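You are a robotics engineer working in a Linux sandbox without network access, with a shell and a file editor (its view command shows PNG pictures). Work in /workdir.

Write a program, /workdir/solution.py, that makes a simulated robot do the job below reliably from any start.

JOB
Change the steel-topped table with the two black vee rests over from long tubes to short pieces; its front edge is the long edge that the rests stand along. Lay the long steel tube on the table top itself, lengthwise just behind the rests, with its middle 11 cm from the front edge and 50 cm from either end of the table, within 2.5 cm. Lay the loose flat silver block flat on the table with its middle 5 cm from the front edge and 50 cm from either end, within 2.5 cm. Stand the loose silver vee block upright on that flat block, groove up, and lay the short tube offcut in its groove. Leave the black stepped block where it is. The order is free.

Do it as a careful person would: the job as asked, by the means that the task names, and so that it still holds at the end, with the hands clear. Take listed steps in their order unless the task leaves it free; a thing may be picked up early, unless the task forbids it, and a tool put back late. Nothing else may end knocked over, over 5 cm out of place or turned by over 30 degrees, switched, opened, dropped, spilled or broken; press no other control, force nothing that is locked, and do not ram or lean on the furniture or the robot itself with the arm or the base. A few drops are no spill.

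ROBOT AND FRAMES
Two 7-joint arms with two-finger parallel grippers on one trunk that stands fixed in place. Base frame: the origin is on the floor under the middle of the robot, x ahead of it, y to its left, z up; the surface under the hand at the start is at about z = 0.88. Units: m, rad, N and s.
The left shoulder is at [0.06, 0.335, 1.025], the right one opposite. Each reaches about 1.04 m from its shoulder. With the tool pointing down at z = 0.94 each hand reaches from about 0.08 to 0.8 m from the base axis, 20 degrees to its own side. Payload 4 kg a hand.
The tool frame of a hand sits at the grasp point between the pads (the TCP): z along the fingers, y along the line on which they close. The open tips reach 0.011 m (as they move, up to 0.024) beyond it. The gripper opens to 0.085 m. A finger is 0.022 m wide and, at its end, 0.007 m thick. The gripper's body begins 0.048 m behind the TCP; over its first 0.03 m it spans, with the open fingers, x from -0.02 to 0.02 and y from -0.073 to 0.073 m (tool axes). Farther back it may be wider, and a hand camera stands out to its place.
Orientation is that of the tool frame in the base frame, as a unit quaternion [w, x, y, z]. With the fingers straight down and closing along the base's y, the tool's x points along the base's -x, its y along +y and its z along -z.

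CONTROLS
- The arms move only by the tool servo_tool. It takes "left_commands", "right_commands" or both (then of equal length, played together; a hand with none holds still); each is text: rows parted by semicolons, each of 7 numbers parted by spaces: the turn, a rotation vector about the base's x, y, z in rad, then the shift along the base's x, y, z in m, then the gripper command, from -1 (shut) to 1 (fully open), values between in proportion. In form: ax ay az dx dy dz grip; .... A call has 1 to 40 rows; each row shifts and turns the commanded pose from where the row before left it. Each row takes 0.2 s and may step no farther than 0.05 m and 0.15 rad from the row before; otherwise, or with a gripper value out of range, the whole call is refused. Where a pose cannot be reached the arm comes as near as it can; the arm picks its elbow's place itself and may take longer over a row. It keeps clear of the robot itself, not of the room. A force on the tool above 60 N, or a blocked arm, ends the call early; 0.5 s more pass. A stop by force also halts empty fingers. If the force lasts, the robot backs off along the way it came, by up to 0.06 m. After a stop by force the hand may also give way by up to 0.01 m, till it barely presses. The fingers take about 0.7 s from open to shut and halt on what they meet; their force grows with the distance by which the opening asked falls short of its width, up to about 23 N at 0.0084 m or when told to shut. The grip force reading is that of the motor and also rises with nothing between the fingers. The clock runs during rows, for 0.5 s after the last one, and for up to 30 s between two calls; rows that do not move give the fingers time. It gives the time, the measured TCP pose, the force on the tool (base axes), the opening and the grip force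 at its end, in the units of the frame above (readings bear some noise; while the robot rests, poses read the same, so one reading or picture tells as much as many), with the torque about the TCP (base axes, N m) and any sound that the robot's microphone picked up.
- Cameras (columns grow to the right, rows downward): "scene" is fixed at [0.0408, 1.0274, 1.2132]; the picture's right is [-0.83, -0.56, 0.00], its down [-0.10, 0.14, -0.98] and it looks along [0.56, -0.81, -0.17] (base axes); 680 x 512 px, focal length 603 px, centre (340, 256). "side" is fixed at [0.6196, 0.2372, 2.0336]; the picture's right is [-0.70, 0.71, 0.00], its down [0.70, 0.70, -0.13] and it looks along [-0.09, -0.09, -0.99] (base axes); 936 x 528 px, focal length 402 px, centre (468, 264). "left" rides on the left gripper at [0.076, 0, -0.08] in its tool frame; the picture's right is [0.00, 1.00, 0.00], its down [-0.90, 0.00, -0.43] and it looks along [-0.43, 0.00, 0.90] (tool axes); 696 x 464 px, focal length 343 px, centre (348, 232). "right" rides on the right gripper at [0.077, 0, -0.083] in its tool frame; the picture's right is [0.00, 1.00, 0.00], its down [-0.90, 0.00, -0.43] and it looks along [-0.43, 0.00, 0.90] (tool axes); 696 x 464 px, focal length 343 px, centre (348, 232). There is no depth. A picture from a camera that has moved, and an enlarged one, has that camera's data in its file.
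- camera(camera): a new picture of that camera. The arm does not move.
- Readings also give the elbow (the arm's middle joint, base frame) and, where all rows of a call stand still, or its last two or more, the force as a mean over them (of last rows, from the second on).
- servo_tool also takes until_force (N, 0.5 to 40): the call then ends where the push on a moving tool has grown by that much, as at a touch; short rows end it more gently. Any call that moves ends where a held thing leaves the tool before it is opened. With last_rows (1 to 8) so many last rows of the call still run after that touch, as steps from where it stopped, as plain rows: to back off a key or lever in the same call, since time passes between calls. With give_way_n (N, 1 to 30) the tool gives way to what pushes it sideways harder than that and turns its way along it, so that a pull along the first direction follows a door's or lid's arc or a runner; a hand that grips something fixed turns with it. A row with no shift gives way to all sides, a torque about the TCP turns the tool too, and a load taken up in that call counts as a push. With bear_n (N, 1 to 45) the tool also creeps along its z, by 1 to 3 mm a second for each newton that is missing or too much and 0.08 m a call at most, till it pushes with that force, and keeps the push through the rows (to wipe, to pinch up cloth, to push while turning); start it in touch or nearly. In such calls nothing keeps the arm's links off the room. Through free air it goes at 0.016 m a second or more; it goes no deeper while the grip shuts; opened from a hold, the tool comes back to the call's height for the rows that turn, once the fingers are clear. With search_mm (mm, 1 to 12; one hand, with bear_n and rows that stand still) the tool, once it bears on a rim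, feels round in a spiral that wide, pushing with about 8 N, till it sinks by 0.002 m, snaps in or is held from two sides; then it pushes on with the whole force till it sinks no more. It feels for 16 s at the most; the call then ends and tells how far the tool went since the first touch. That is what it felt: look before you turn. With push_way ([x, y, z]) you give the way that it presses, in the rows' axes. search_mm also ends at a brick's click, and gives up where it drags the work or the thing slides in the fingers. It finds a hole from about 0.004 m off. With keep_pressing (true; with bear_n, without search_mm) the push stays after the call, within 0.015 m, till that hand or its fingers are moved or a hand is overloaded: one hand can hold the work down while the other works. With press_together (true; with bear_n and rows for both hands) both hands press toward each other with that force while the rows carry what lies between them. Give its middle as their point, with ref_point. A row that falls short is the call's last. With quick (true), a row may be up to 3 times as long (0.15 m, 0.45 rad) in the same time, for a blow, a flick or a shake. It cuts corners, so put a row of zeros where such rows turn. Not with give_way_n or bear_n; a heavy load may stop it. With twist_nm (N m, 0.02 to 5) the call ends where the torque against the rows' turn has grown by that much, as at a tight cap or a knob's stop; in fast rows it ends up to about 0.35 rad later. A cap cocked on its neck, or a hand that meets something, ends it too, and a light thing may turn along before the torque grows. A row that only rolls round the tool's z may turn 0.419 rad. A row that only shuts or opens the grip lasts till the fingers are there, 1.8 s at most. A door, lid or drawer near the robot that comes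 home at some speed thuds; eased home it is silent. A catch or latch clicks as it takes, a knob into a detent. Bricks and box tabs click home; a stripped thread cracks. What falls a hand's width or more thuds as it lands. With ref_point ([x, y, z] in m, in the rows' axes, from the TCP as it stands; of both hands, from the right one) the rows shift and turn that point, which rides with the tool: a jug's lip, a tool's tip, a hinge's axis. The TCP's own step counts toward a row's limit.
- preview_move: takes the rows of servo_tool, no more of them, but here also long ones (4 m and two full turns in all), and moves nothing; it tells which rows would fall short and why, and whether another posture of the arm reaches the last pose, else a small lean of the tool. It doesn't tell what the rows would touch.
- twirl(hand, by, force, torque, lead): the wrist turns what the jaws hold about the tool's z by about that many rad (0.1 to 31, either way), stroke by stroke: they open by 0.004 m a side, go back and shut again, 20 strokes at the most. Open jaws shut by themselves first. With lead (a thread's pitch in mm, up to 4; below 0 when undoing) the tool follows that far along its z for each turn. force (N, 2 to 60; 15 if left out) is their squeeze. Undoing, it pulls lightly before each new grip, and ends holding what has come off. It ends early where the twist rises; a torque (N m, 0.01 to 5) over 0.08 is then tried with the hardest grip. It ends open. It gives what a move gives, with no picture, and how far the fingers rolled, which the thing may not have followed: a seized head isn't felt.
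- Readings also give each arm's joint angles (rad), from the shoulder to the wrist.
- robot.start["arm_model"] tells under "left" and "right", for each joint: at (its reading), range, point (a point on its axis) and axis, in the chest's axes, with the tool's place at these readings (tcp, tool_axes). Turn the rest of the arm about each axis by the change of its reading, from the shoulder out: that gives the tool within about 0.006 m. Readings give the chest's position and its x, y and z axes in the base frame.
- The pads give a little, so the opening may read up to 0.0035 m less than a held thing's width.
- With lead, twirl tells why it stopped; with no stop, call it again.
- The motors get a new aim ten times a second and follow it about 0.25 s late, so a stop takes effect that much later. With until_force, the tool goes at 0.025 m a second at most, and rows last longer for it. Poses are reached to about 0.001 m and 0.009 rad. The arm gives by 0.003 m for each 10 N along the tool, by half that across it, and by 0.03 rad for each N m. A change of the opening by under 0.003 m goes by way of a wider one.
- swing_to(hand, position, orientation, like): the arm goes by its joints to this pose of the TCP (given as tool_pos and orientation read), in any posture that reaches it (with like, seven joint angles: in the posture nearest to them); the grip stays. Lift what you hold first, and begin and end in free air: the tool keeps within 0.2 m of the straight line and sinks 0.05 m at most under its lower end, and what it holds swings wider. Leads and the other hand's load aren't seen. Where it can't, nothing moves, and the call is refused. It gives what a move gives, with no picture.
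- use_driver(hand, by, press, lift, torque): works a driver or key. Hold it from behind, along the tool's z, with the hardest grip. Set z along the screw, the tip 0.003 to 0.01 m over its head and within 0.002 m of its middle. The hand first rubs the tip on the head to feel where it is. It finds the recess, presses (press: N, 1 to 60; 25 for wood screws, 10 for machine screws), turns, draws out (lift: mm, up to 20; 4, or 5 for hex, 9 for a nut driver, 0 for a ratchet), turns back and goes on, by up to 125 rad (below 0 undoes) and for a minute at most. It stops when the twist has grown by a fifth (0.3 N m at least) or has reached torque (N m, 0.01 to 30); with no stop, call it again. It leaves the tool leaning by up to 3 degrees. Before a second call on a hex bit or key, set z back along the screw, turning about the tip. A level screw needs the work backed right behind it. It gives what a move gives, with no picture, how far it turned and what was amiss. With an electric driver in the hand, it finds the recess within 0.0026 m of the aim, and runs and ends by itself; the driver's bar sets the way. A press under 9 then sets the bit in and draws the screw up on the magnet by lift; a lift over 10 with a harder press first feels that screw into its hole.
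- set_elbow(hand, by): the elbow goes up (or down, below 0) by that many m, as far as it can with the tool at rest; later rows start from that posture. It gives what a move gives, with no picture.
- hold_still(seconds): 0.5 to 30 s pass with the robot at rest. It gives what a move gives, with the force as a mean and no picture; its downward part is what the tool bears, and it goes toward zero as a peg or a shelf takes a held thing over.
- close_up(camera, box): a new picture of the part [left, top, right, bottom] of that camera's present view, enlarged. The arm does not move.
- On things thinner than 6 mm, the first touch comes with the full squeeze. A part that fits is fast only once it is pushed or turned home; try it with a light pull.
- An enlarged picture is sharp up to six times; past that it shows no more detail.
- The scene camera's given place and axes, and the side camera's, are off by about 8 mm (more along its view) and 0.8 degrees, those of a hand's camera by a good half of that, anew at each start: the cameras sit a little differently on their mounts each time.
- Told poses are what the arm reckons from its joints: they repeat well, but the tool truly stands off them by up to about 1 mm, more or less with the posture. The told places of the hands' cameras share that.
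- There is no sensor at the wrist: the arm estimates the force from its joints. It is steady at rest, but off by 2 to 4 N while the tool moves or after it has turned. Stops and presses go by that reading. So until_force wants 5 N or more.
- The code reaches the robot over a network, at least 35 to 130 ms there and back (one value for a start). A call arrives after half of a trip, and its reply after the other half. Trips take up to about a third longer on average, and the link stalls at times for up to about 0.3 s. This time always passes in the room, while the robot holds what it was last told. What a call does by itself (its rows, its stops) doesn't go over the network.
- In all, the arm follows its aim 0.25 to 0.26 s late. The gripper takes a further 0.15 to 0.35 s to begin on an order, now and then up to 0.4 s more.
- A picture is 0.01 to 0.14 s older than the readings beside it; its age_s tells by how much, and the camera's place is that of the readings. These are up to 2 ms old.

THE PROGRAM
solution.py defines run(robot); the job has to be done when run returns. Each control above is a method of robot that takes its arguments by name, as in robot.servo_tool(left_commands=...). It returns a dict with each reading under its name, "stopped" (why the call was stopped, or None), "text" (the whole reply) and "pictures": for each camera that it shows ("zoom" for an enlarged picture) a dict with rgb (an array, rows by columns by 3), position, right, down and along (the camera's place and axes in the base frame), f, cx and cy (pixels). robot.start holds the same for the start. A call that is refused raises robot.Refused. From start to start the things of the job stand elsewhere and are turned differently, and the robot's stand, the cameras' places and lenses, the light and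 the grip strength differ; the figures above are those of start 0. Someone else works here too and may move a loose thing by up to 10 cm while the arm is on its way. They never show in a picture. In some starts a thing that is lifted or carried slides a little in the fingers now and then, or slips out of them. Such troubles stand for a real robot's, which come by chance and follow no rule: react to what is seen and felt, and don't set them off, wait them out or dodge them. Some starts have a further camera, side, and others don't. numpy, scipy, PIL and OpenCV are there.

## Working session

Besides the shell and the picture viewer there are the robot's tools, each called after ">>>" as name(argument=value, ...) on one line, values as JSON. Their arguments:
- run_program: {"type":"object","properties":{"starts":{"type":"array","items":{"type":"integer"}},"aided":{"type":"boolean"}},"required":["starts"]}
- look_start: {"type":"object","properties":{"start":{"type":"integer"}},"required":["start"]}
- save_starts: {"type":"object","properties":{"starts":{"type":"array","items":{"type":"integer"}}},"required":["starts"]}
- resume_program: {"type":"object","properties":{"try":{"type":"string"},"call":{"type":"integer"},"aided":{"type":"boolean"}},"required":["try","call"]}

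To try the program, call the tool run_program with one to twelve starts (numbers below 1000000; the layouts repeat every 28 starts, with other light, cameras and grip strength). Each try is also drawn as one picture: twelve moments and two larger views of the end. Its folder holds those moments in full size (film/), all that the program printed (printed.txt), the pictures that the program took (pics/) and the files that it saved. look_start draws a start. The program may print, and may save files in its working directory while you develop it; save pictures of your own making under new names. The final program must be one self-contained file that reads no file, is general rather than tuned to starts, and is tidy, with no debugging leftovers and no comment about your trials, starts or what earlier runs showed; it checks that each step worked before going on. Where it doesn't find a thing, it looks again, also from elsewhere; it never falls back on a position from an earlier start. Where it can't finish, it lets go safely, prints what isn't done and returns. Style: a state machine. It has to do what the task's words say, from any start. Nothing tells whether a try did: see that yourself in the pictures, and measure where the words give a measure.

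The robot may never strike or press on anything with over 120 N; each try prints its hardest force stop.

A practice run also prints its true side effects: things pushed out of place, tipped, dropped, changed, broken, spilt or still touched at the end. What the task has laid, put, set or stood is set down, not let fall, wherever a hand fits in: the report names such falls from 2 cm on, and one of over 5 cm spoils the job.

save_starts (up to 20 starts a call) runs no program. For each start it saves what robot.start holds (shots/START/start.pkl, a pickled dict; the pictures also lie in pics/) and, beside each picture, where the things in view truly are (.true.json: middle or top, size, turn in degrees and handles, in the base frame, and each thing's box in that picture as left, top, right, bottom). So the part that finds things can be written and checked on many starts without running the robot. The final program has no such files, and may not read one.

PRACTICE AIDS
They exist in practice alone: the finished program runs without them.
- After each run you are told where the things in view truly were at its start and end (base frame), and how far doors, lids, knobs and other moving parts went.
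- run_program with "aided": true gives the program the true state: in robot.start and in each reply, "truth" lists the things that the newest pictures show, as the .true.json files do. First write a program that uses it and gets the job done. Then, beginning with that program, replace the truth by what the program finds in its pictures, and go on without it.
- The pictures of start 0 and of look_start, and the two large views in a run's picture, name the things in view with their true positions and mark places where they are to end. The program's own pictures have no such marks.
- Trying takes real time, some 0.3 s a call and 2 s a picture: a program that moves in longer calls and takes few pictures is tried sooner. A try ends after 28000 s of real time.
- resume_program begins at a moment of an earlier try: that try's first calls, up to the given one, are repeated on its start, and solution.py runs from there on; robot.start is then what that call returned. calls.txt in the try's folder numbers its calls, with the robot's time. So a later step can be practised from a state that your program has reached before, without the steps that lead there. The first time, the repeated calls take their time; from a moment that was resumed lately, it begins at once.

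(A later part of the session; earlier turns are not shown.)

>>> run_program(starts=[24,25,26,27,28,29,30,31], aided=true)

```text
start 24: the program ran to its end; ended at 325 s after 197 calls; force stops 0; side effects: none; picture: runs/013_start24/film.png
truly, at the start (base frame, m): long tube middle [0.608, 0.17, 0.919], turned -135.0 degrees; transfer table top [0.615, 0.163, 0.88], turned -135.0 degrees; setup block middle [0.856, 0.446, 0.892], turned -134.0 degrees; vee block middle [0.375, -0.121, 0.902], turned 12.0 degrees; tube offcut middle [0.404, 0.032, 0.892], turned -132.0 degrees
truly, at the end (base frame, m): long tube middle [0.634, 0.142, 0.892], turned -135.0 degrees; transfer table top [0.615, 0.163, 0.88], turned -135.0 degrees; setup block middle [0.595, 0.185, 0.892], turned -135.0 degrees; vee block middle [0.595, 0.185, 0.927], turned 135.0 degrees; tube offcut middle [0.594, 0.185, 0.949], turned -45.0 degrees; step block middle [0.926, 0.502, 0.905], turned -45.0 degrees
The table is changed over.

start 25: the program ran to its end; ended at 360 s after 227 calls; force stops 0; side effects: none; picture: runs/013_start25/film.png
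truly, at the start (base frame, m): long tube middle [0.608, 0.17, 0.919], turned -135.0 degrees; transfer table top [0.615, 0.163, 0.88], turned -135.0 degrees; setup block middle [0.877, 0.416, 0.892], turned -141.0 degrees; vee block middle [0.286, -0.146, 0.902], turned 164.0 degrees; tube offcut middle [0.352, -0.083, 0.892], turned 33.0 degrees
truly, at the end (base frame, m): long tube middle [0.634, 0.143, 0.892], turned -135.0 degrees; transfer table top [0.615, 0.163, 0.88], turned -135.0 degrees; setup block middle [0.602, 0.176, 0.892], turned -135.0 degrees; vee block middle [0.602, 0.178, 0.927], turned 135.0 degrees; tube offcut middle [0.603, 0.177, 0.949], turned 135.0 degrees; step block middle [0.926, 0.502, 0.905], turned -45.0 degrees
The table is changed over.

start 26: the program ran to its end; ended at 335 s after 192 calls; force stops 0; side effects: setup block tipped; picture: runs/013_start26/film.png
truly, at the start (base frame, m): long tube middle [0.608, 0.17, 0.919], turned -135.0 degrees; transfer table top [0.615, 0.163, 0.88], turned -135.0 degrees; setup block middle [0.884, 0.437, 0.892], turned -63.0 degrees; vee block middle [0.337, -0.099, 0.902], turned -159.0 degrees; tube offcut middle [0.261, -0.145, 0.892], turned -118.0 degrees
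truly, at the end (base frame, m): long tube middle [0.635, 0.144, 0.892], turned -135.0 degrees; transfer table top [0.615, 0.163, 0.88], turned -135.0 degrees; setup block middle [0.595, 0.184, 0.892], turned 45.0 degrees; vee block middle [0.595, 0.184, 0.927], turned -45.0 degrees; tube offcut middle [0.595, 0.184, 0.949], turned -45.0 degrees
The table is changed over.

start 27: the program ran to its end; ended at 388 s after 240 calls; force stops 0; side effects: offcut on the floor; picture: runs/013_start27/film.png
truly, at the start (base frame, m): long tube middle [0.608, 0.241, 0.919], turned -135.0 degrees; transfer table top [0.615, 0.233, 0.88], turned -135.0 degrees; setup block middle [0.864, 0.536, 0.892], turned -10.0 degrees; vee block middle [0.283, -0.065, 0.902], turned 102.0 degrees; tube offcut middle [0.334, 0.02, 0.892], turned -135.0 degrees
truly, at the end (base frame, m): long tube middle [0.635, 0.215, 0.892], turned -135.0 degrees; transfer table top [0.615, 0.233, 0.88], turned -135.0 degrees; setup block middle [0.595, 0.254, 0.892], turned -45.0 degrees; vee block middle [0.596, 0.255, 0.927], turned 135.0 degrees; tube offcut middle [-0.092, 0.33, 0.012], turned 83.0 degrees
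Stopped in CHOOSE: the tube offcut cannot be found
Not in place: tube offcut

start 28: the program ran to its end; ended at 311 s after 193 calls; force stops 0; side effects: none; picture: runs/013_start28/film.png
truly, at the start (base frame, m): long tube middle [0.608, 0.17, 0.919], turned -135.0 degrees; transfer table top [0.615, 0.163, 0.88], turned -135.0 degrees; setup block middle [0.889, 0.421, 0.892], turned -53.0 degrees; vee block middle [0.36, -0.108, 0.902], turned -5.0 degrees; tube offcut middle [0.269, -0.145, 0.892], turned 27.0 degrees
truly, at the end (base frame, m): long tube middle [0.635, 0.143, 0.892], turned -135.0 degrees; transfer table top [0.615, 0.163, 0.88], turned -135.0 degrees; setup block middle [0.602, 0.177, 0.892], turned -135.0 degrees; vee block middle [0.603, 0.177, 0.927], turned -45.0 degrees; tube offcut middle [0.603, 0.177, 0.949], turned 135.0 degrees
The table is changed over.

start 29: the program ran to its end; ended at 350 s after 221 calls; force stops 0; side effects: none; picture: runs/013_start29/film.png
truly, at the start (base frame, m): long tube middle [0.608, 0.24, 0.919], turned -135.0 degrees; transfer table top [0.615, 0.233, 0.88], turned -135.0 degrees; setup block middle [0.87, 0.502, 0.892], turned -45.0 degrees; vee block middle [0.389, -0.051, 0.902], turned 12.0 degrees; tube offcut middle [0.295, -0.084, 0.892], turned -64.0 degrees
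truly, at the end (base frame, m): long tube middle [0.635, 0.215, 0.892], turned -135.0 degrees; transfer table top [0.615, 0.233, 0.88], turned -135.0 degrees; setup block middle [0.602, 0.247, 0.892], turned -135.0 degrees; vee block middle [0.602, 0.247, 0.927], turned 136.0 degrees; tube offcut middle [0.604, 0.246, 0.949], turned -44.0 degrees
The table is changed over.

start 30: the program ran to its end; ended at 312 s after 191 calls; force stops 0; side effects: none; picture: runs/013_start30/film.png
truly, at the start (base frame, m): long tube middle [0.608, 0.17, 0.919], turned -135.0 degrees; transfer table top [0.615, 0.163, 0.88], turned -135.0 degrees; setup block middle [0.854, 0.456, 0.892], turned -65.0 degrees; vee block middle [0.347, -0.12, 0.902], turned -135.0 degrees; tube offcut middle [0.3, -0.081, 0.892], turned -118.0 degrees
truly, at the end (base frame, m): long tube middle [0.634, 0.143, 0.892], turned -135.0 degrees; transfer table top [0.615, 0.163, 0.88], turned -135.0 degrees; setup block middle [0.602, 0.176, 0.892], turned -135.0 degrees; vee block middle [0.603, 0.176, 0.927], turned -46.0 degrees; tube offcut middle [0.603, 0.175, 0.949], turned -46.0 degrees
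The table is changed over.

start 31: the program ran to its end; ended at 548 s after 414 calls; force stops 0; side effects: long tube was let fall 2 cm into its place; picture: runs/013_start31/film.png
truly, at the start (base frame, m): long tube middle [0.608, 0.17, 0.919], turned -135.0 degrees; transfer table top [0.615, 0.163, 0.88], turned -135.0 degrees; setup block middle [0.87, 0.432, 0.892], turned -45.0 degrees; vee block middle [0.347, -0.12, 0.902], turned -135.0 degrees; tube offcut middle [0.286, -0.165, 0.892], turned -135.0 degrees
truly, at the end (base frame, m): long tube middle [0.66, 0.116, 0.91], turned -131.0 degrees; transfer table top [0.615, 0.163, 0.88], turned -135.0 degrees; setup block middle [0.87, 0.432, 0.892], turned -45.0 degrees; vee block middle [0.347, -0.12, 0.902], turned -135.0 degrees; tube offcut middle [0.286, -0.165, 0.892], turned -135.0 degrees
Stopped in APPROACH: the long tube does not get to its place
Not in place: long tube, flat block, vee block, tube offcut
```

```bash
cd /workdir && head -1 runs/013_start24/log.txt; python anom.py 013; grep -h "^real" runs/013_*/log.txt | tail -3
```

```text
/workdir/runs/013_start24
013_start24 [2, 1, 1, 2] ! injected drop ; SEARCH:tube; ! injected drop ; SEARCH:offcut
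013_start25 [1, 3, 2, 1] ! injected drop ; SEARCH:tube; slide flat [-12.  20.] -0deg(tilt 0 true 0); ! slid ; ! injected drop ; SEARCH:flat; slide vee [-2.  4.] -0deg(tilt 0 true 0); DROP vee block; SEARCH:vee; slide vee [2. 8.] -1deg(tilt 2 true 2)
013_start26 [1, 2, 1, 2] ! injected drop ; SEARCH:flat; slide flat [-4.  8.] -0deg(tilt 1 true 179); ! injected drop ; SEARCH:offcut
013_start27 [1, 1, 3] slide flat [-4.  6.] -0deg(tilt 0 true 1); left flat block 7; ! injected drop ; SEARCH:vee; DROP vee block; SEARCH:vee; slide vee [-2.  2.] 7deg(tilt 6 true 0); REVI:offcut q0.18; REVI:offcut err[-81. 518. 880.] q0.18; MOVED offcut [350.  22.  12.]->[ 432. -498. -868.]; SEARCH:offcut; SEAR:offcut q0.47; SEAR:offcut err[-201.  566.  888.] q0.47; SEAR:offcut q0.43; SEAR:offcut err[-203.  564.  880.] q0.43; SEAR:offcut q0.42; SEAR:offcut err[-398.  556.  931.] q0.42; SEAR:offcut q0.42; SEAR:offcut err[-600.  570.  894.] q0.42; SEAR:offcut q0.43; SEAR:offcut err[-783.  649.  938.] q0.43
013_start28 [1, 1, 2, 2] ! injected drop ; SEARCH:vee; ! injected drop ; SEARCH:offcut
013_start29 [1, 1, 2, 3] ! injected drop ; SEARCH:vee; ! injected drop ; SEARCH:offcut; REVI:flat q0.58; REVI:flat err[-1.  3.  1.] q0.58; INSP:vee q0.58
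013_start30 [1, 2, 2, 1] ! injected drop ; SEARCH:flat; ! injected drop ; SEARCH:vee
013_start31 [8] ! injected drop ; SEARCH:tube; SEAR:tube q0.55; SEAR:tube err[  -4. -145.  -25.] q0.55; APPR:tube q0.59; APPR:tube err[  -4. -147.  -26.] q0.59; CHEC:tube q0.51; CHEC:tube err[   0. -146.  -30.] q0.51; SEARCH:tube; SEAR:tube q0.58; SEAR:tube err[  36. -145.  -26.] q0.58; APPR:tube err[  36. -146.  -26.] q0.63; CHEC:tube q0.54; CHEC:tube err[  38. -146.  -30.] q0.54; SEARCH:tube; SEAR:tube q0.52; SEAR:tube err[  60. -121.  -35.] q0.52; SEAR:tube q0.56; SEAR:tube err[ 109. -146.  -28.] q0.56; APPR:tube q0.56; APPR:tube err[ 109. -148.  -28.] q0.56; CHEC:tube q0.55; CHEC:tube err[ 109. -146.  -30.] q0.55; SEARCH:tube; SEAR:tube q0.56; SEAR:tube err[  85. -146.  -28.] q0.56; APPR:tube q0.58; APPR:tube err[  85. -148.  -29.] q0.58; CHEC:tube q0.56; CHEC:tube err[  84. -146.  -30.] q0.56; SEARCH:tube; SEAR:tube q0.56; SEAR:tube err[ 140. -146.  -28.] q0.56; APPR:tube err[ 140. -145.  -28.] q0.6; CHEC:tube q0.56; CHEC:tube err[ 140. -146.  -31.] q0.56; SEARCH:tube; SEAR:tube q0.55; SEAR:tube err[ 154. -146.  -28.] q0.55; SEAR:tube q0.56; SEAR:tube err[ 110. -145.  -28.] q0.56; APPR:tube err[ 110. -146.  -28.] q0.63; CHEC:tube q0.55; CHEC:tube err[ 110. -146.  -30.] q0.55; SEARCH:tube; SEAR:tube q0.51; SEAR:tube err[ 135. -121.  -35.] q0.51; SEAR:tube q0.58; SEAR:tube err[ 108. -146.  -28.] q0.58; APPR:tube err[ 108. -146.  -28.] q0.61; CHEC:tube q0.54; CHEC:tube err[ 107. -146.  -30.] q0.54; SEARCH:tube; SEAR:tube q0.56; SEAR:tube err[  85. -146.  -28.] q0.56
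real 669.8381371498108 cpu 59.252736333
real 565.3642601966858 cpu 53.984295889
real 968.8289866447449 cpu 63.472019726
```

```bash
cd /workdir && ls && wc -l src/*.py && cat mk.sh && cat devwrap.py
```

```text
anom.py
cache
cal0.npy
collect.py
dev.py
devwrap.py
edit.py
head.py
kin.py
mk.sh
mont.py
mounts.pkl
pics
pics0.pkl
runs
shots
sol_v1_dev.py
solution.py
src
src_v1
start0
summ.py
t1.py
t10.py
t11.py
t12.py
t13.py
t14.py
t15.py
t16.py
t17.py
t18.py
t19.py
t2.py
t20.py
t3.py
t4.py
t5.py
t6.py
t7.py
t8.py
t9.py
v
  195 src/a_geometry.py
  164 src/b_models.py
  441 src/c_vision.py
  142 src/d_arm.py
  262 src/e_plan.py
  560 src/f_job.py
 1764 total
#!/bin/bash
cd /workdir; (cat src/*.py; echo; echo "_INJECT=${1:-{\}}"; cat devwrap.py) > solution.py; python -c "import ast;ast.parse(open('solution.py').read())"


import pickle as _pk, time as _time, traceback as _tb
np.set_printoptions(suppress=True, precision=4, linewidth=200)
_N={'long tube':'long tube','flat block':'setup block','vee block':'vee block','tube offcut':'tube offcut','stepped block':'step block'}
import os as _os,re as _re
_S=[''];_START=int(_re.search(r'start(\d+)',_os.getcwd()+'/start0')[1]);_DROP=list(globals().get('_INJECT',{}).get(_START,[]))
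class _Rec:
    def __init__(s,robot):
        s._r=robot;s.start=robot.start;s.Refused=robot.Refused;s.last=robot.start;s.truth=robot.start.get('truth');s.n=0;s.pics=open('pics.pkl','wb');s.k=0
    def __getattr__(s,name):
        def f(**kw):
            s.n+=1
            if name=='servo_tool' and _DROP and _S[0]=='CARRY' and _J.part.name==_DROP[0][0]:
                rows=kw['left_commands'].split(';');k=int(_DROP.pop(0)[1]*len(rows));rows=(rows+['0 0 0 0 0 0 -1']*5)[:k+5]
                rows[k:]=[' '.join(x.split()[:6]+[str(min(1,2*(_J.arm.opening+.005)/.0853-1))]) for x in rows[k:]]
                s._r.servo_tool(left_commands=';'.join(rows));g=rows[-1].split()[-1];note('! injected drop');s.n+=1
                kw=dict(left_commands=';'.join([f'0 0 0 0 0 .012 {g}']*4+['0 0 0 0 0 0 -1']*6))
            try: r=getattr(s._r,name)(**kw)
            except s.Refused as e: note('  REFUSED',name,e);raise
            s.truth=r.get('truth') or s.truth
            if 'left_tool_pos' in r:
                s.last=r;T=_J.table or Pose()
                note(f'  #{s.n}',name[:5],r['t'],(T.inv()(r['left_tool_pos'])*1e3).round(1),'F',r['left_wrist_force'],'w',r['left_grip_width'],r['left_finger_force'],np.round(r['left_joint angles'],1),(r['stopped'] or '')[:110],*[l for l in r['text'].split('\n') if 'sound' in l or 'hear' in l])
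            elif name=='preview_move':
                if 'short' in r['text']: note('  preview',r['text'][:300])
            elif r['pictures']:
                _pk.dump((list(r['pictures'].values())[0],{**{k:v for k,v in s.last.items() if k!='pictures'},'truth':s.truth}),s.pics);s.pics.flush();note('  pic',s.k);s.k+=1
            return r
        return f
def note(*words):
    if words[0]=='STATE': _S[0]=words[1]
    T=_J.table or Pose();o=[];tr=None
    for w in words:
        if isinstance(w,Part):
            tr=[t for t in _R.truth or [] if t['name']==_N[w.name]];w=w.name
        if isinstance(w,Pose):
            q=T.inv()@w;w=f'{(q.p*1e3).round(1)} yaw {bearing(q.R[:,0])/DEG:.1f} tilt {np.arccos(np.clip(abs(q.R[2,2]),-1,1))/DEG:.0f}'
        o.append(w)
    if tr and words[0]!='plan': o+=['TRUE',(T.inv()(tr[0]['centre'])*1e3).round(1),(tr[0]['yaw']+135+180)%360-180,tr[0]['tilt']]
    if words[0]!='seen': print(*o,file=_F,flush=True)
def run(robot):
    global _J,_R,_F
    _F=open('log.txt','w');_R=_Rec(robot);_J=Changeover(_R);t=_time.time()
    note(_os.getcwd());_J.run();note('real',_time.time()-t,'cpu',_time.process_time())
```

```bash
cd /workdir && cat src/a_geometry.py src/b_models.py
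```

```text
"""Change the fixture table over from long tubes to short pieces.

One arm does the work and sees with its hand camera. The table and the parts are found by
matching their outlines to the edges in several pictures; grasps and paths are checked against a
box model of the hand and the table. `Changeover` at the end of the file is the state machine.
"""
import itertools
from collections import Counter
from dataclasses import dataclass
from enum import Enum, auto
from functools import cached_property, lru_cache

import cv2
import numpy as np
from scipy.spatial.transform import Rotation

X, Y, Z = np.eye(3)
DEG = np.pi / 180


# ---------------------------------------------------------------------------- geometry

def turn(vector):
    return Rotation.from_rotvec(vector).as_matrix()


def turn_between(start, end):
    return Rotation.from_matrix(end @ start.T).as_rotvec()


def length(vector):
    return np.linalg.norm(vector, axis=-1)


def unit(vector):
    return vector / np.maximum(length(vector), 1e-12)[..., None]


def wrap(angle):
    return (angle + np.pi) % (2 * np.pi) - np.pi


def bearing(vector):
    return np.arctan2(vector[1], vector[0])


def lattice(*axes):
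    return np.stack(np.meshgrid(*axes, indexing="ij"), -1).reshape(-1, len(axes))


class Pose:
    """A rigid transform; calling it maps points from its frame into the parent frame."""

    def __init__(self, R=np.eye(3), p=(0, 0, 0)):
        self.R, self.p = np.asarray(R, float), np.asarray(p, float)

    def __call__(self, points):
        return np.asarray(points) @ self.R.T + self.p

    def __matmul__(self, other):
        return Pose(self.R @ other.R, self(other.p))

    def inv(self):
        return Pose(self.R.T, -self.p @ self.R)

    def shifted(self, shift):
        return Pose(self.R, self.p + shift)

    def nudged(self, twist):
        """Shift by twist[:3] and turn by twist[3:] about the own origin, in the parent's axes."""
        return Pose(turn(twist[3:]) @ self.R, self.p + twist[:3])

    def twist_to(self, other):
        return np.r_[other.p - self.p, turn_between(self.R, other.R)]


class Solid:
    """Boxes (x0, x1, y0, y1, z0, z1) in a common frame."""

    def __init__(self, boxes, pose=Pose()):
        boxes = np.array(boxes, float).reshape(-1, 3, 2)
        self.low, self.high, self.pose = boxes.min(2), boxes.max(2), pose

    def _outside(self, points, limit):
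        """Yield, for each box near the points, how far they are outside it along its axes."""
        local = self.pose.R.T @ (points - self.pose.p).T
        near = ((self.low < local.max(1) + limit) & (self.high > local.min(1) - limit)).all(1)
        for low, high in zip(self.low[near, :, None], self.high[near, :, None]):
            yield np.maximum(low - local, local - high)

    def distance(self, points, limit=0.04):
        """Least signed distance of the points from the boxes, up to a limit."""
        least = limit
        for outside in self._outside(points, limit):
            depth = outside.max(0).min()
            if depth < least:
                least = depth if depth < 0 else min(least, length(np.maximum(outside, 0).T).min())
        return least

    def contains(self, points, margin):
        inside = np.zeros(len(points), bool)
        for outside in self._outside(points, margin):
            inside |= length(np.maximum(outside, 0).T) < margin
        return inside

    def hides(self, points, eye):
        """Whether a box stands between each point and the eye."""
        inverse = self.pose.inv()
        eye = inverse(eye)
        rays = (inverse(points) - eye)[:, None] + 1e-12
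        a, b = (self.low + 0.001 - eye) / rays, (self.high - 0.001 - eye) / rays
        enter, leave = np.minimum(a, b).max(2), np.maximum(a, b).min(2)
        return ((enter < leave) & (enter < 0.99) & (enter > 0)).any(1)

    def corners(self):
        return [self.pose(lattice(*zip(low, high))) for low, high in zip(self.low, self.high)]

    def surface(self, spacing):
        points = []
        for low, high in zip(self.low, self.high):
            counts = np.ceil((high - low) / spacing).astype(int) + 1
            grid = lattice(*map(np.linspace, low, high, counts))
            points.append(grid[((grid == low) | (grid == high)).any(1)])
        return self.pose(np.vstack(points))


def grooved(box, depth):
    """Boxes that fill, in steps, a box with a right-angled groove along the x of its top."""
    x0, x1, y0, y1, z0, z1 = box
    return [(x0, x1, (y0 + y1) / 2 + sign * inner, side, z0, z1 - depth + inner)
            for sign, side in ((-1, y0), (1, y1)) for inner in np.linspace(0, depth, 9)]


def clearance(points, solids):
    return min(solid.distance(points) for solid in solids)


class Outline:
    """Sample points on the edges of a shape.

    A sample is (point, tangent, normals of the two faces that meet there, number of these faces
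    that must face the eye, swell). A swell moves the point from the axis of a round body to its
    silhouette.
    """

    def __init__(self, samples):
        self.points, self.tangents, self.normals, self.needed, self.swell = (
            np.array(column, float) for column in zip(*samples))

    def facing(self, eye):
        sight = unit(eye - self.points)
        shown = (np.einsum("nkj,nj->nk", self.normals, sight) > 0.12).sum(1) >= self.needed
        across = np.cross(self.tangents, sight)
        shown &= length(across) > 0.4
        points = self.points + self.swell[:, None] * unit(across)
        return points[shown], self.tangents[shown]


def edge(start, end, spacing, normals=(Z, Z), needed=0, swell=0.0):
    start, span = np.array(start, float), np.subtract(end, start)
    count = int(round(length(span) / spacing))
    return [(start + span * (i + 0.5) / count, unit(span), normals, needed, swell)
            for i in range(count)]


def prism_edges(x0, x1, profile, spacing):
    """Edges of a counter-clockwise (y, z) profile drawn out along x."""
    corners = np.c_[np.zeros(len(profile)), profile]
    sides = np.roll(corners, -1, 0) - corners
    normals = unit(np.cross(sides, X))
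    samples = []
    for i, corner in enumerate(corners):
        needed = 1 if np.cross(sides[i - 1], sides[i])[0] > 0 else 2
        samples += edge(corner + x0 * X, corner + x1 * X, spacing, normals[[i - 1, i]], needed)
        for x, end in ((x0, -X), (x1, X)):
            start = corner + x * X
            samples += edge(start, start + sides[i], spacing, (end, normals[i]), 1)
    return samples


def box_edges(box, spacing):
    x0, x1, y0, y1, z0, z1 = box
    return prism_edges(x0, x1, [(y0, z0), (y1, z0), (y1, z1), (y0, z1)], spacing)


def tube_edges(half, radius, bore, spacing):
    samples = []
    for side in (-1, 1):
        samples += edge(-half * X, half * X, spacing, swell=side * radius)
        end = side * X
        for angle in np.arange(0, 360, 20) * DEG:
            out = np.cos(angle) * Y + np.sin(angle) * Z
            samples.append((half * end + radius * out, np.cross(X, out), (end, out), 1, 0))
            samples.append((half * end + bore * out, np.cross(X, out), (0.4 * end,) * 2, 1, 0))
    return samples


# ---------------------------------------------------------------------------- the table
# Table frame: origin on the top at the middle of the front edge, x along that edge, y into the
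# table, z up.

NOMINAL_TABLE_HEIGHT = 0.88
TABLE_TOP = (-0.5, 0.5, 0.0, 0.45, -0.06, 0.0)
STRIP_DEPTH = 0.15  # loose things can only lie in front of the fixtures
REST_X, REST_Y, REST_HALF_WIDTH, REST_HEIGHT, REST_SEAT = 0.2, 0.06, 0.025, 0.04, 0.0387
GROOVE_DEPTH = 0.019
RESTS, REST_PLATES = (
    [(x - half, x + half, REST_Y - REST_HALF_WIDTH, REST_Y + REST_HALF_WIDTH, 0, height)
     for x in (-REST_X, REST_X)] for half, height in ((0.02, REST_HEIGHT), (0.032, 0.003)))
STATIONS = [box for x in (-0.35, -0.08, 0.17, 0.37)
            for box in ((x - 0.05, x + 0.05, 0.1505, 0.3, 0, 0.019),
                        (x - 0.025, x + 0.025, 0.1605, 0.2, 0.02, 0.079))]
FEET = [(-0.245, -0.195, 0.17, 0.23, 0, 0.008), (0.255, 0.305, 0.14, 0.2, 0, 0.008),
        (0.418, 0.487, 0.105, 0.19, 0, 0.019),
        (0.04, 0.06, 0.11, 0.15, 0, 0.019), (-0.44, -0.42, 0.12, 0.16, 0, 0.019)]  # slide rails
UPRIGHTS = [
    (0.427, 0.478, 0.117, 0.167, 0, 0.148), (0.446, 0.458, 0.088, 0.12, 0.098, 0.112),  # end stop
    (0.028, 0.085, 0.145, 0.21, 0, 0.15), (0.04, 0.06, 0.111, 0.15, 0.075, 0.097),  # middle slide
    (-0.452, -0.395, 0.152, 0.21, 0, 0.175), (-0.44, -0.42, 0.118, 0.16, 0.095, 0.12),  # end slide
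    (0.257, 0.301, 0.185, 0.21, 0, 0.14), (0.269, 0.289, 0.13, 0.19, 0.1, 0.128),  # sensors
    (-0.228, -0.208, 0.15, 0.21, 0.1, 0.128),
    (-0.5, 0.5, 0.21, 0.45, 0, 0.21), (-0.8, 0.8, 0.42, 0.6, 0, 1.2)]  # rear clamps and fence
PLATES = REST_PLATES + STATIONS + FEET
FIXTURES = [step for rest in RESTS for step in grooved(rest, GROOVE_DEPTH)] + PLATES + UPRIGHTS
TABLE_OUTLINE = Outline(
    edge((-0.5, 0.0015, 0), (0.5, 0.0015, 0), 0.008)
    + [sample for x in (-0.498, 0.498) for sample in edge((x, 0, 0), (x, 0.2, 0), 0.008)]
    + [sample for box in RESTS + PLATES for sample in box_edges(box, 0.012)
       if sample[0][1] < 0.21])


# ---------------------------------------------------------------------------- the hand

FULL_OPENING = 0.0853
PAD_HALF_WIDTH, PAD_LENGTH = 0.011, 0.0375
CAMERA_PLACE = (0.076, 0, -0.08)
HAND_BODY = [(-0.03, 0.03, -0.04, 0.04, -0.09, -0.06), (-0.041, 0.041, -0.041, 0.041, -0.25, -0.09),
             (-0.054, -0.04, -0.018, 0.018, -0.115, -0.074),
             (0.04, 0.096, -0.022, 0.022, -0.115, -0.072), (0.04, 0.082, -0.045, 0.045, -0.157, -0.133)]


def tip_reach(opening):
    """How far the finger tips stand beyond the TCP; they swing on an arc as they close."""
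    return np.sqrt(0.057 ** 2 - (opening / 2 - 0.006) ** 2) - 0.033


def finger_boxes(opening):
    inner, tip = opening / 2, tip_reach(opening)
    links = [(0.011, inner, inner + 0.007, tip - 0.007, tip),
             (0.011, inner, inner + 0.012, tip - 0.036, tip - 0.007),
             (0.014, inner, inner + 0.02, tip - 0.044, tip - 0.036),
             (0.018, inner - 0.004, inner + 0.031, tip - 0.06, tip - 0.044),
             (0.02, 0.0, max(inner + 0.031, 0.05 + 0.45 * inner), -0.09, -0.044)]
    return [(-half, half, side * y0, side * y1, z0, z1)
            for half, y0, y1, z0, z1 in links for side in (-1, 1)]


@lru_cache(maxsize=None)
def hand_points(opening):
    fingers = finger_boxes(opening)
    return np.vstack([Solid(fingers[:4]).surface(0.0045), Solid(fingers[4:]).surface(0.011),
                      Solid(HAND_BODY).surface(0.016)])


def hand_axes(heading, lean=0.0):
    """Fingers down with the camera toward `heading`, then the tips swung that way by `lean`."""
    return turn(heading * Z) @ np.diag([1.0, -1, -1]) @ turn(lean * Y)


def heading_and_swing(axes):
    """Split a tool orientation into a turn about the vertical and a swing away from it."""
    _, _, z, w = Rotation.from_matrix(axes @ hand_axes(0)).as_quat()
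    heading = wrap(2 * np.arctan2(z, w))
    return heading, Rotation.from_matrix(hand_axes(heading).T @ axes).as_rotvec()


def pad_outline(opening):
    """The bright side faces of the two pads, which the hand camera always sees."""
    inner, tip, samples = opening / 2, tip_reach(opening), []
    for side in (-1, 1):
        corners = [(PAD_HALF_WIDTH, side * (inner + y), tip - back) for y, back in
                   ((0.0014, 0.0029), (0.0066, 0.0029), (0.0066, 0.0371), (0.0014, 0.0371))]
        for start, end in zip(corners, corners[1:] + corners[:1]):
            samples += edge(start, end, 0.0012 if start[2] == end[2] else 0.003)
    return Outline(samples)


# ---------------------------------------------------------------------------- the loose parts
# Part frames: origin at the middle, x along the length (the groove, the bore), z up.

@dataclass(eq=False)
class Part:
    name: str
    half: np.ndarray
    weight: float
    outline: Outline
    boxes: list
    stances: list  # (orientation, turn after which it looks the same); the usual one comes first
    is_round: bool = False

    def solid(self, pose):
        return Solid(self.boxes, pose)

    @cached_property
    def points(self):
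        return Solid(self.boxes).surface(max(0.008, self.half[0] / 20))

    def apart(self, pose, other):
        """About how far its points move from one pose to the other."""
        twist = pose.twist_to(other)
        return length(twist[:3]) + length(twist[3:]) * self.half[0]

    def drop(self, axes):
        """Height of the middle above the lowest point."""
        if self.is_round:
            return abs(axes[2, 0]) * self.half[0] + length(axes[2, 1:]) * self.half[1]
        return np.abs(axes[2]) @ self.half


UPRIGHT, ON_SIDE, ON_END, OVERTURNED = (turn(v * DEG) for v in (0 * X, 90 * X, 90 * Y, 180 * X))
TUBE_RADIUS = 0.0125


def tube_part(name, half, spacing, stances):
    slabs = [(-half, half, -y, y, -z, z) for y, z in
             (TUBE_RADIUS * np.array([np.cos(a * DEG), np.sin(a * DEG)]) for a in (15, 45, 75))]
    outline = Outline(tube_edges(half, TUBE_RADIUS, 0.0098, spacing))
    return Part(name, np.array([half, TUBE_RADIUS, TUBE_RADIUS]), 34 * half, outline, slabs,
                stances, True)


def flat_part():
    x, y, z = half = np.array([0.0375, 0.025, 0.0125])
    box = (-x, x, -y, y, -z, z)
    return Part("flat block", half, 7.2, Outline(box_edges(box, 0.005)), [box],
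                [(UPRIGHT, 180), (ON_SIDE, 180), (ON_END, 180)])


def vee_part():
    x, y, z = half = np.array([0.0275, 0.025, 0.0225])
    side = [(y, -z), (y, z), (0.02, z), (0.0015, z - 0.0185)]
    profile = side + [(-a, b) for a, b in reversed(side)]
    boxes = grooved((-x, x, -y, y, -z, z), GROOVE_DEPTH)
    return Part("vee block", half, 7.9, Outline(prism_edges(-x, x, profile, 0.006)), boxes,
                [(UPRIGHT, 180), (ON_SIDE, 360), (ON_END, 360), (OVERTURNED, 180)])


def stepped_part():
    x, y, z = half = np.array([0.0125, 0.03, 0.025])
    steps = [(y - 0.012 * i, y - 0.012 * (i + 1), z - 0.01 * i) for i in range(5)]
    profile = [(-y, -z), (y, -z)] + [(a, top) for *ends, top in steps for a in ends]
    return Part("stepped block", half, 3.5, Outline(prism_edges(-x, x, profile, 0.006)),
                [(-x, x, a, b, -z, top) for a, b, top in steps], [(UPRIGHT, 360)])


TUBE = tube_part("long tube", 0.31, 0.008, [(UPRIGHT, 180)])
OFFCUT = tube_part("tube offcut", 0.026, 0.004, [(UPRIGHT, 180), (ON_END, 1)])
FLAT, VEE, STEPPED = flat_part(), vee_part(), stepped_part()
GROOVE_SEAT = VEE.half[2] - GROOVE_DEPTH + TUBE_RADIUS * np.sqrt(2)
```

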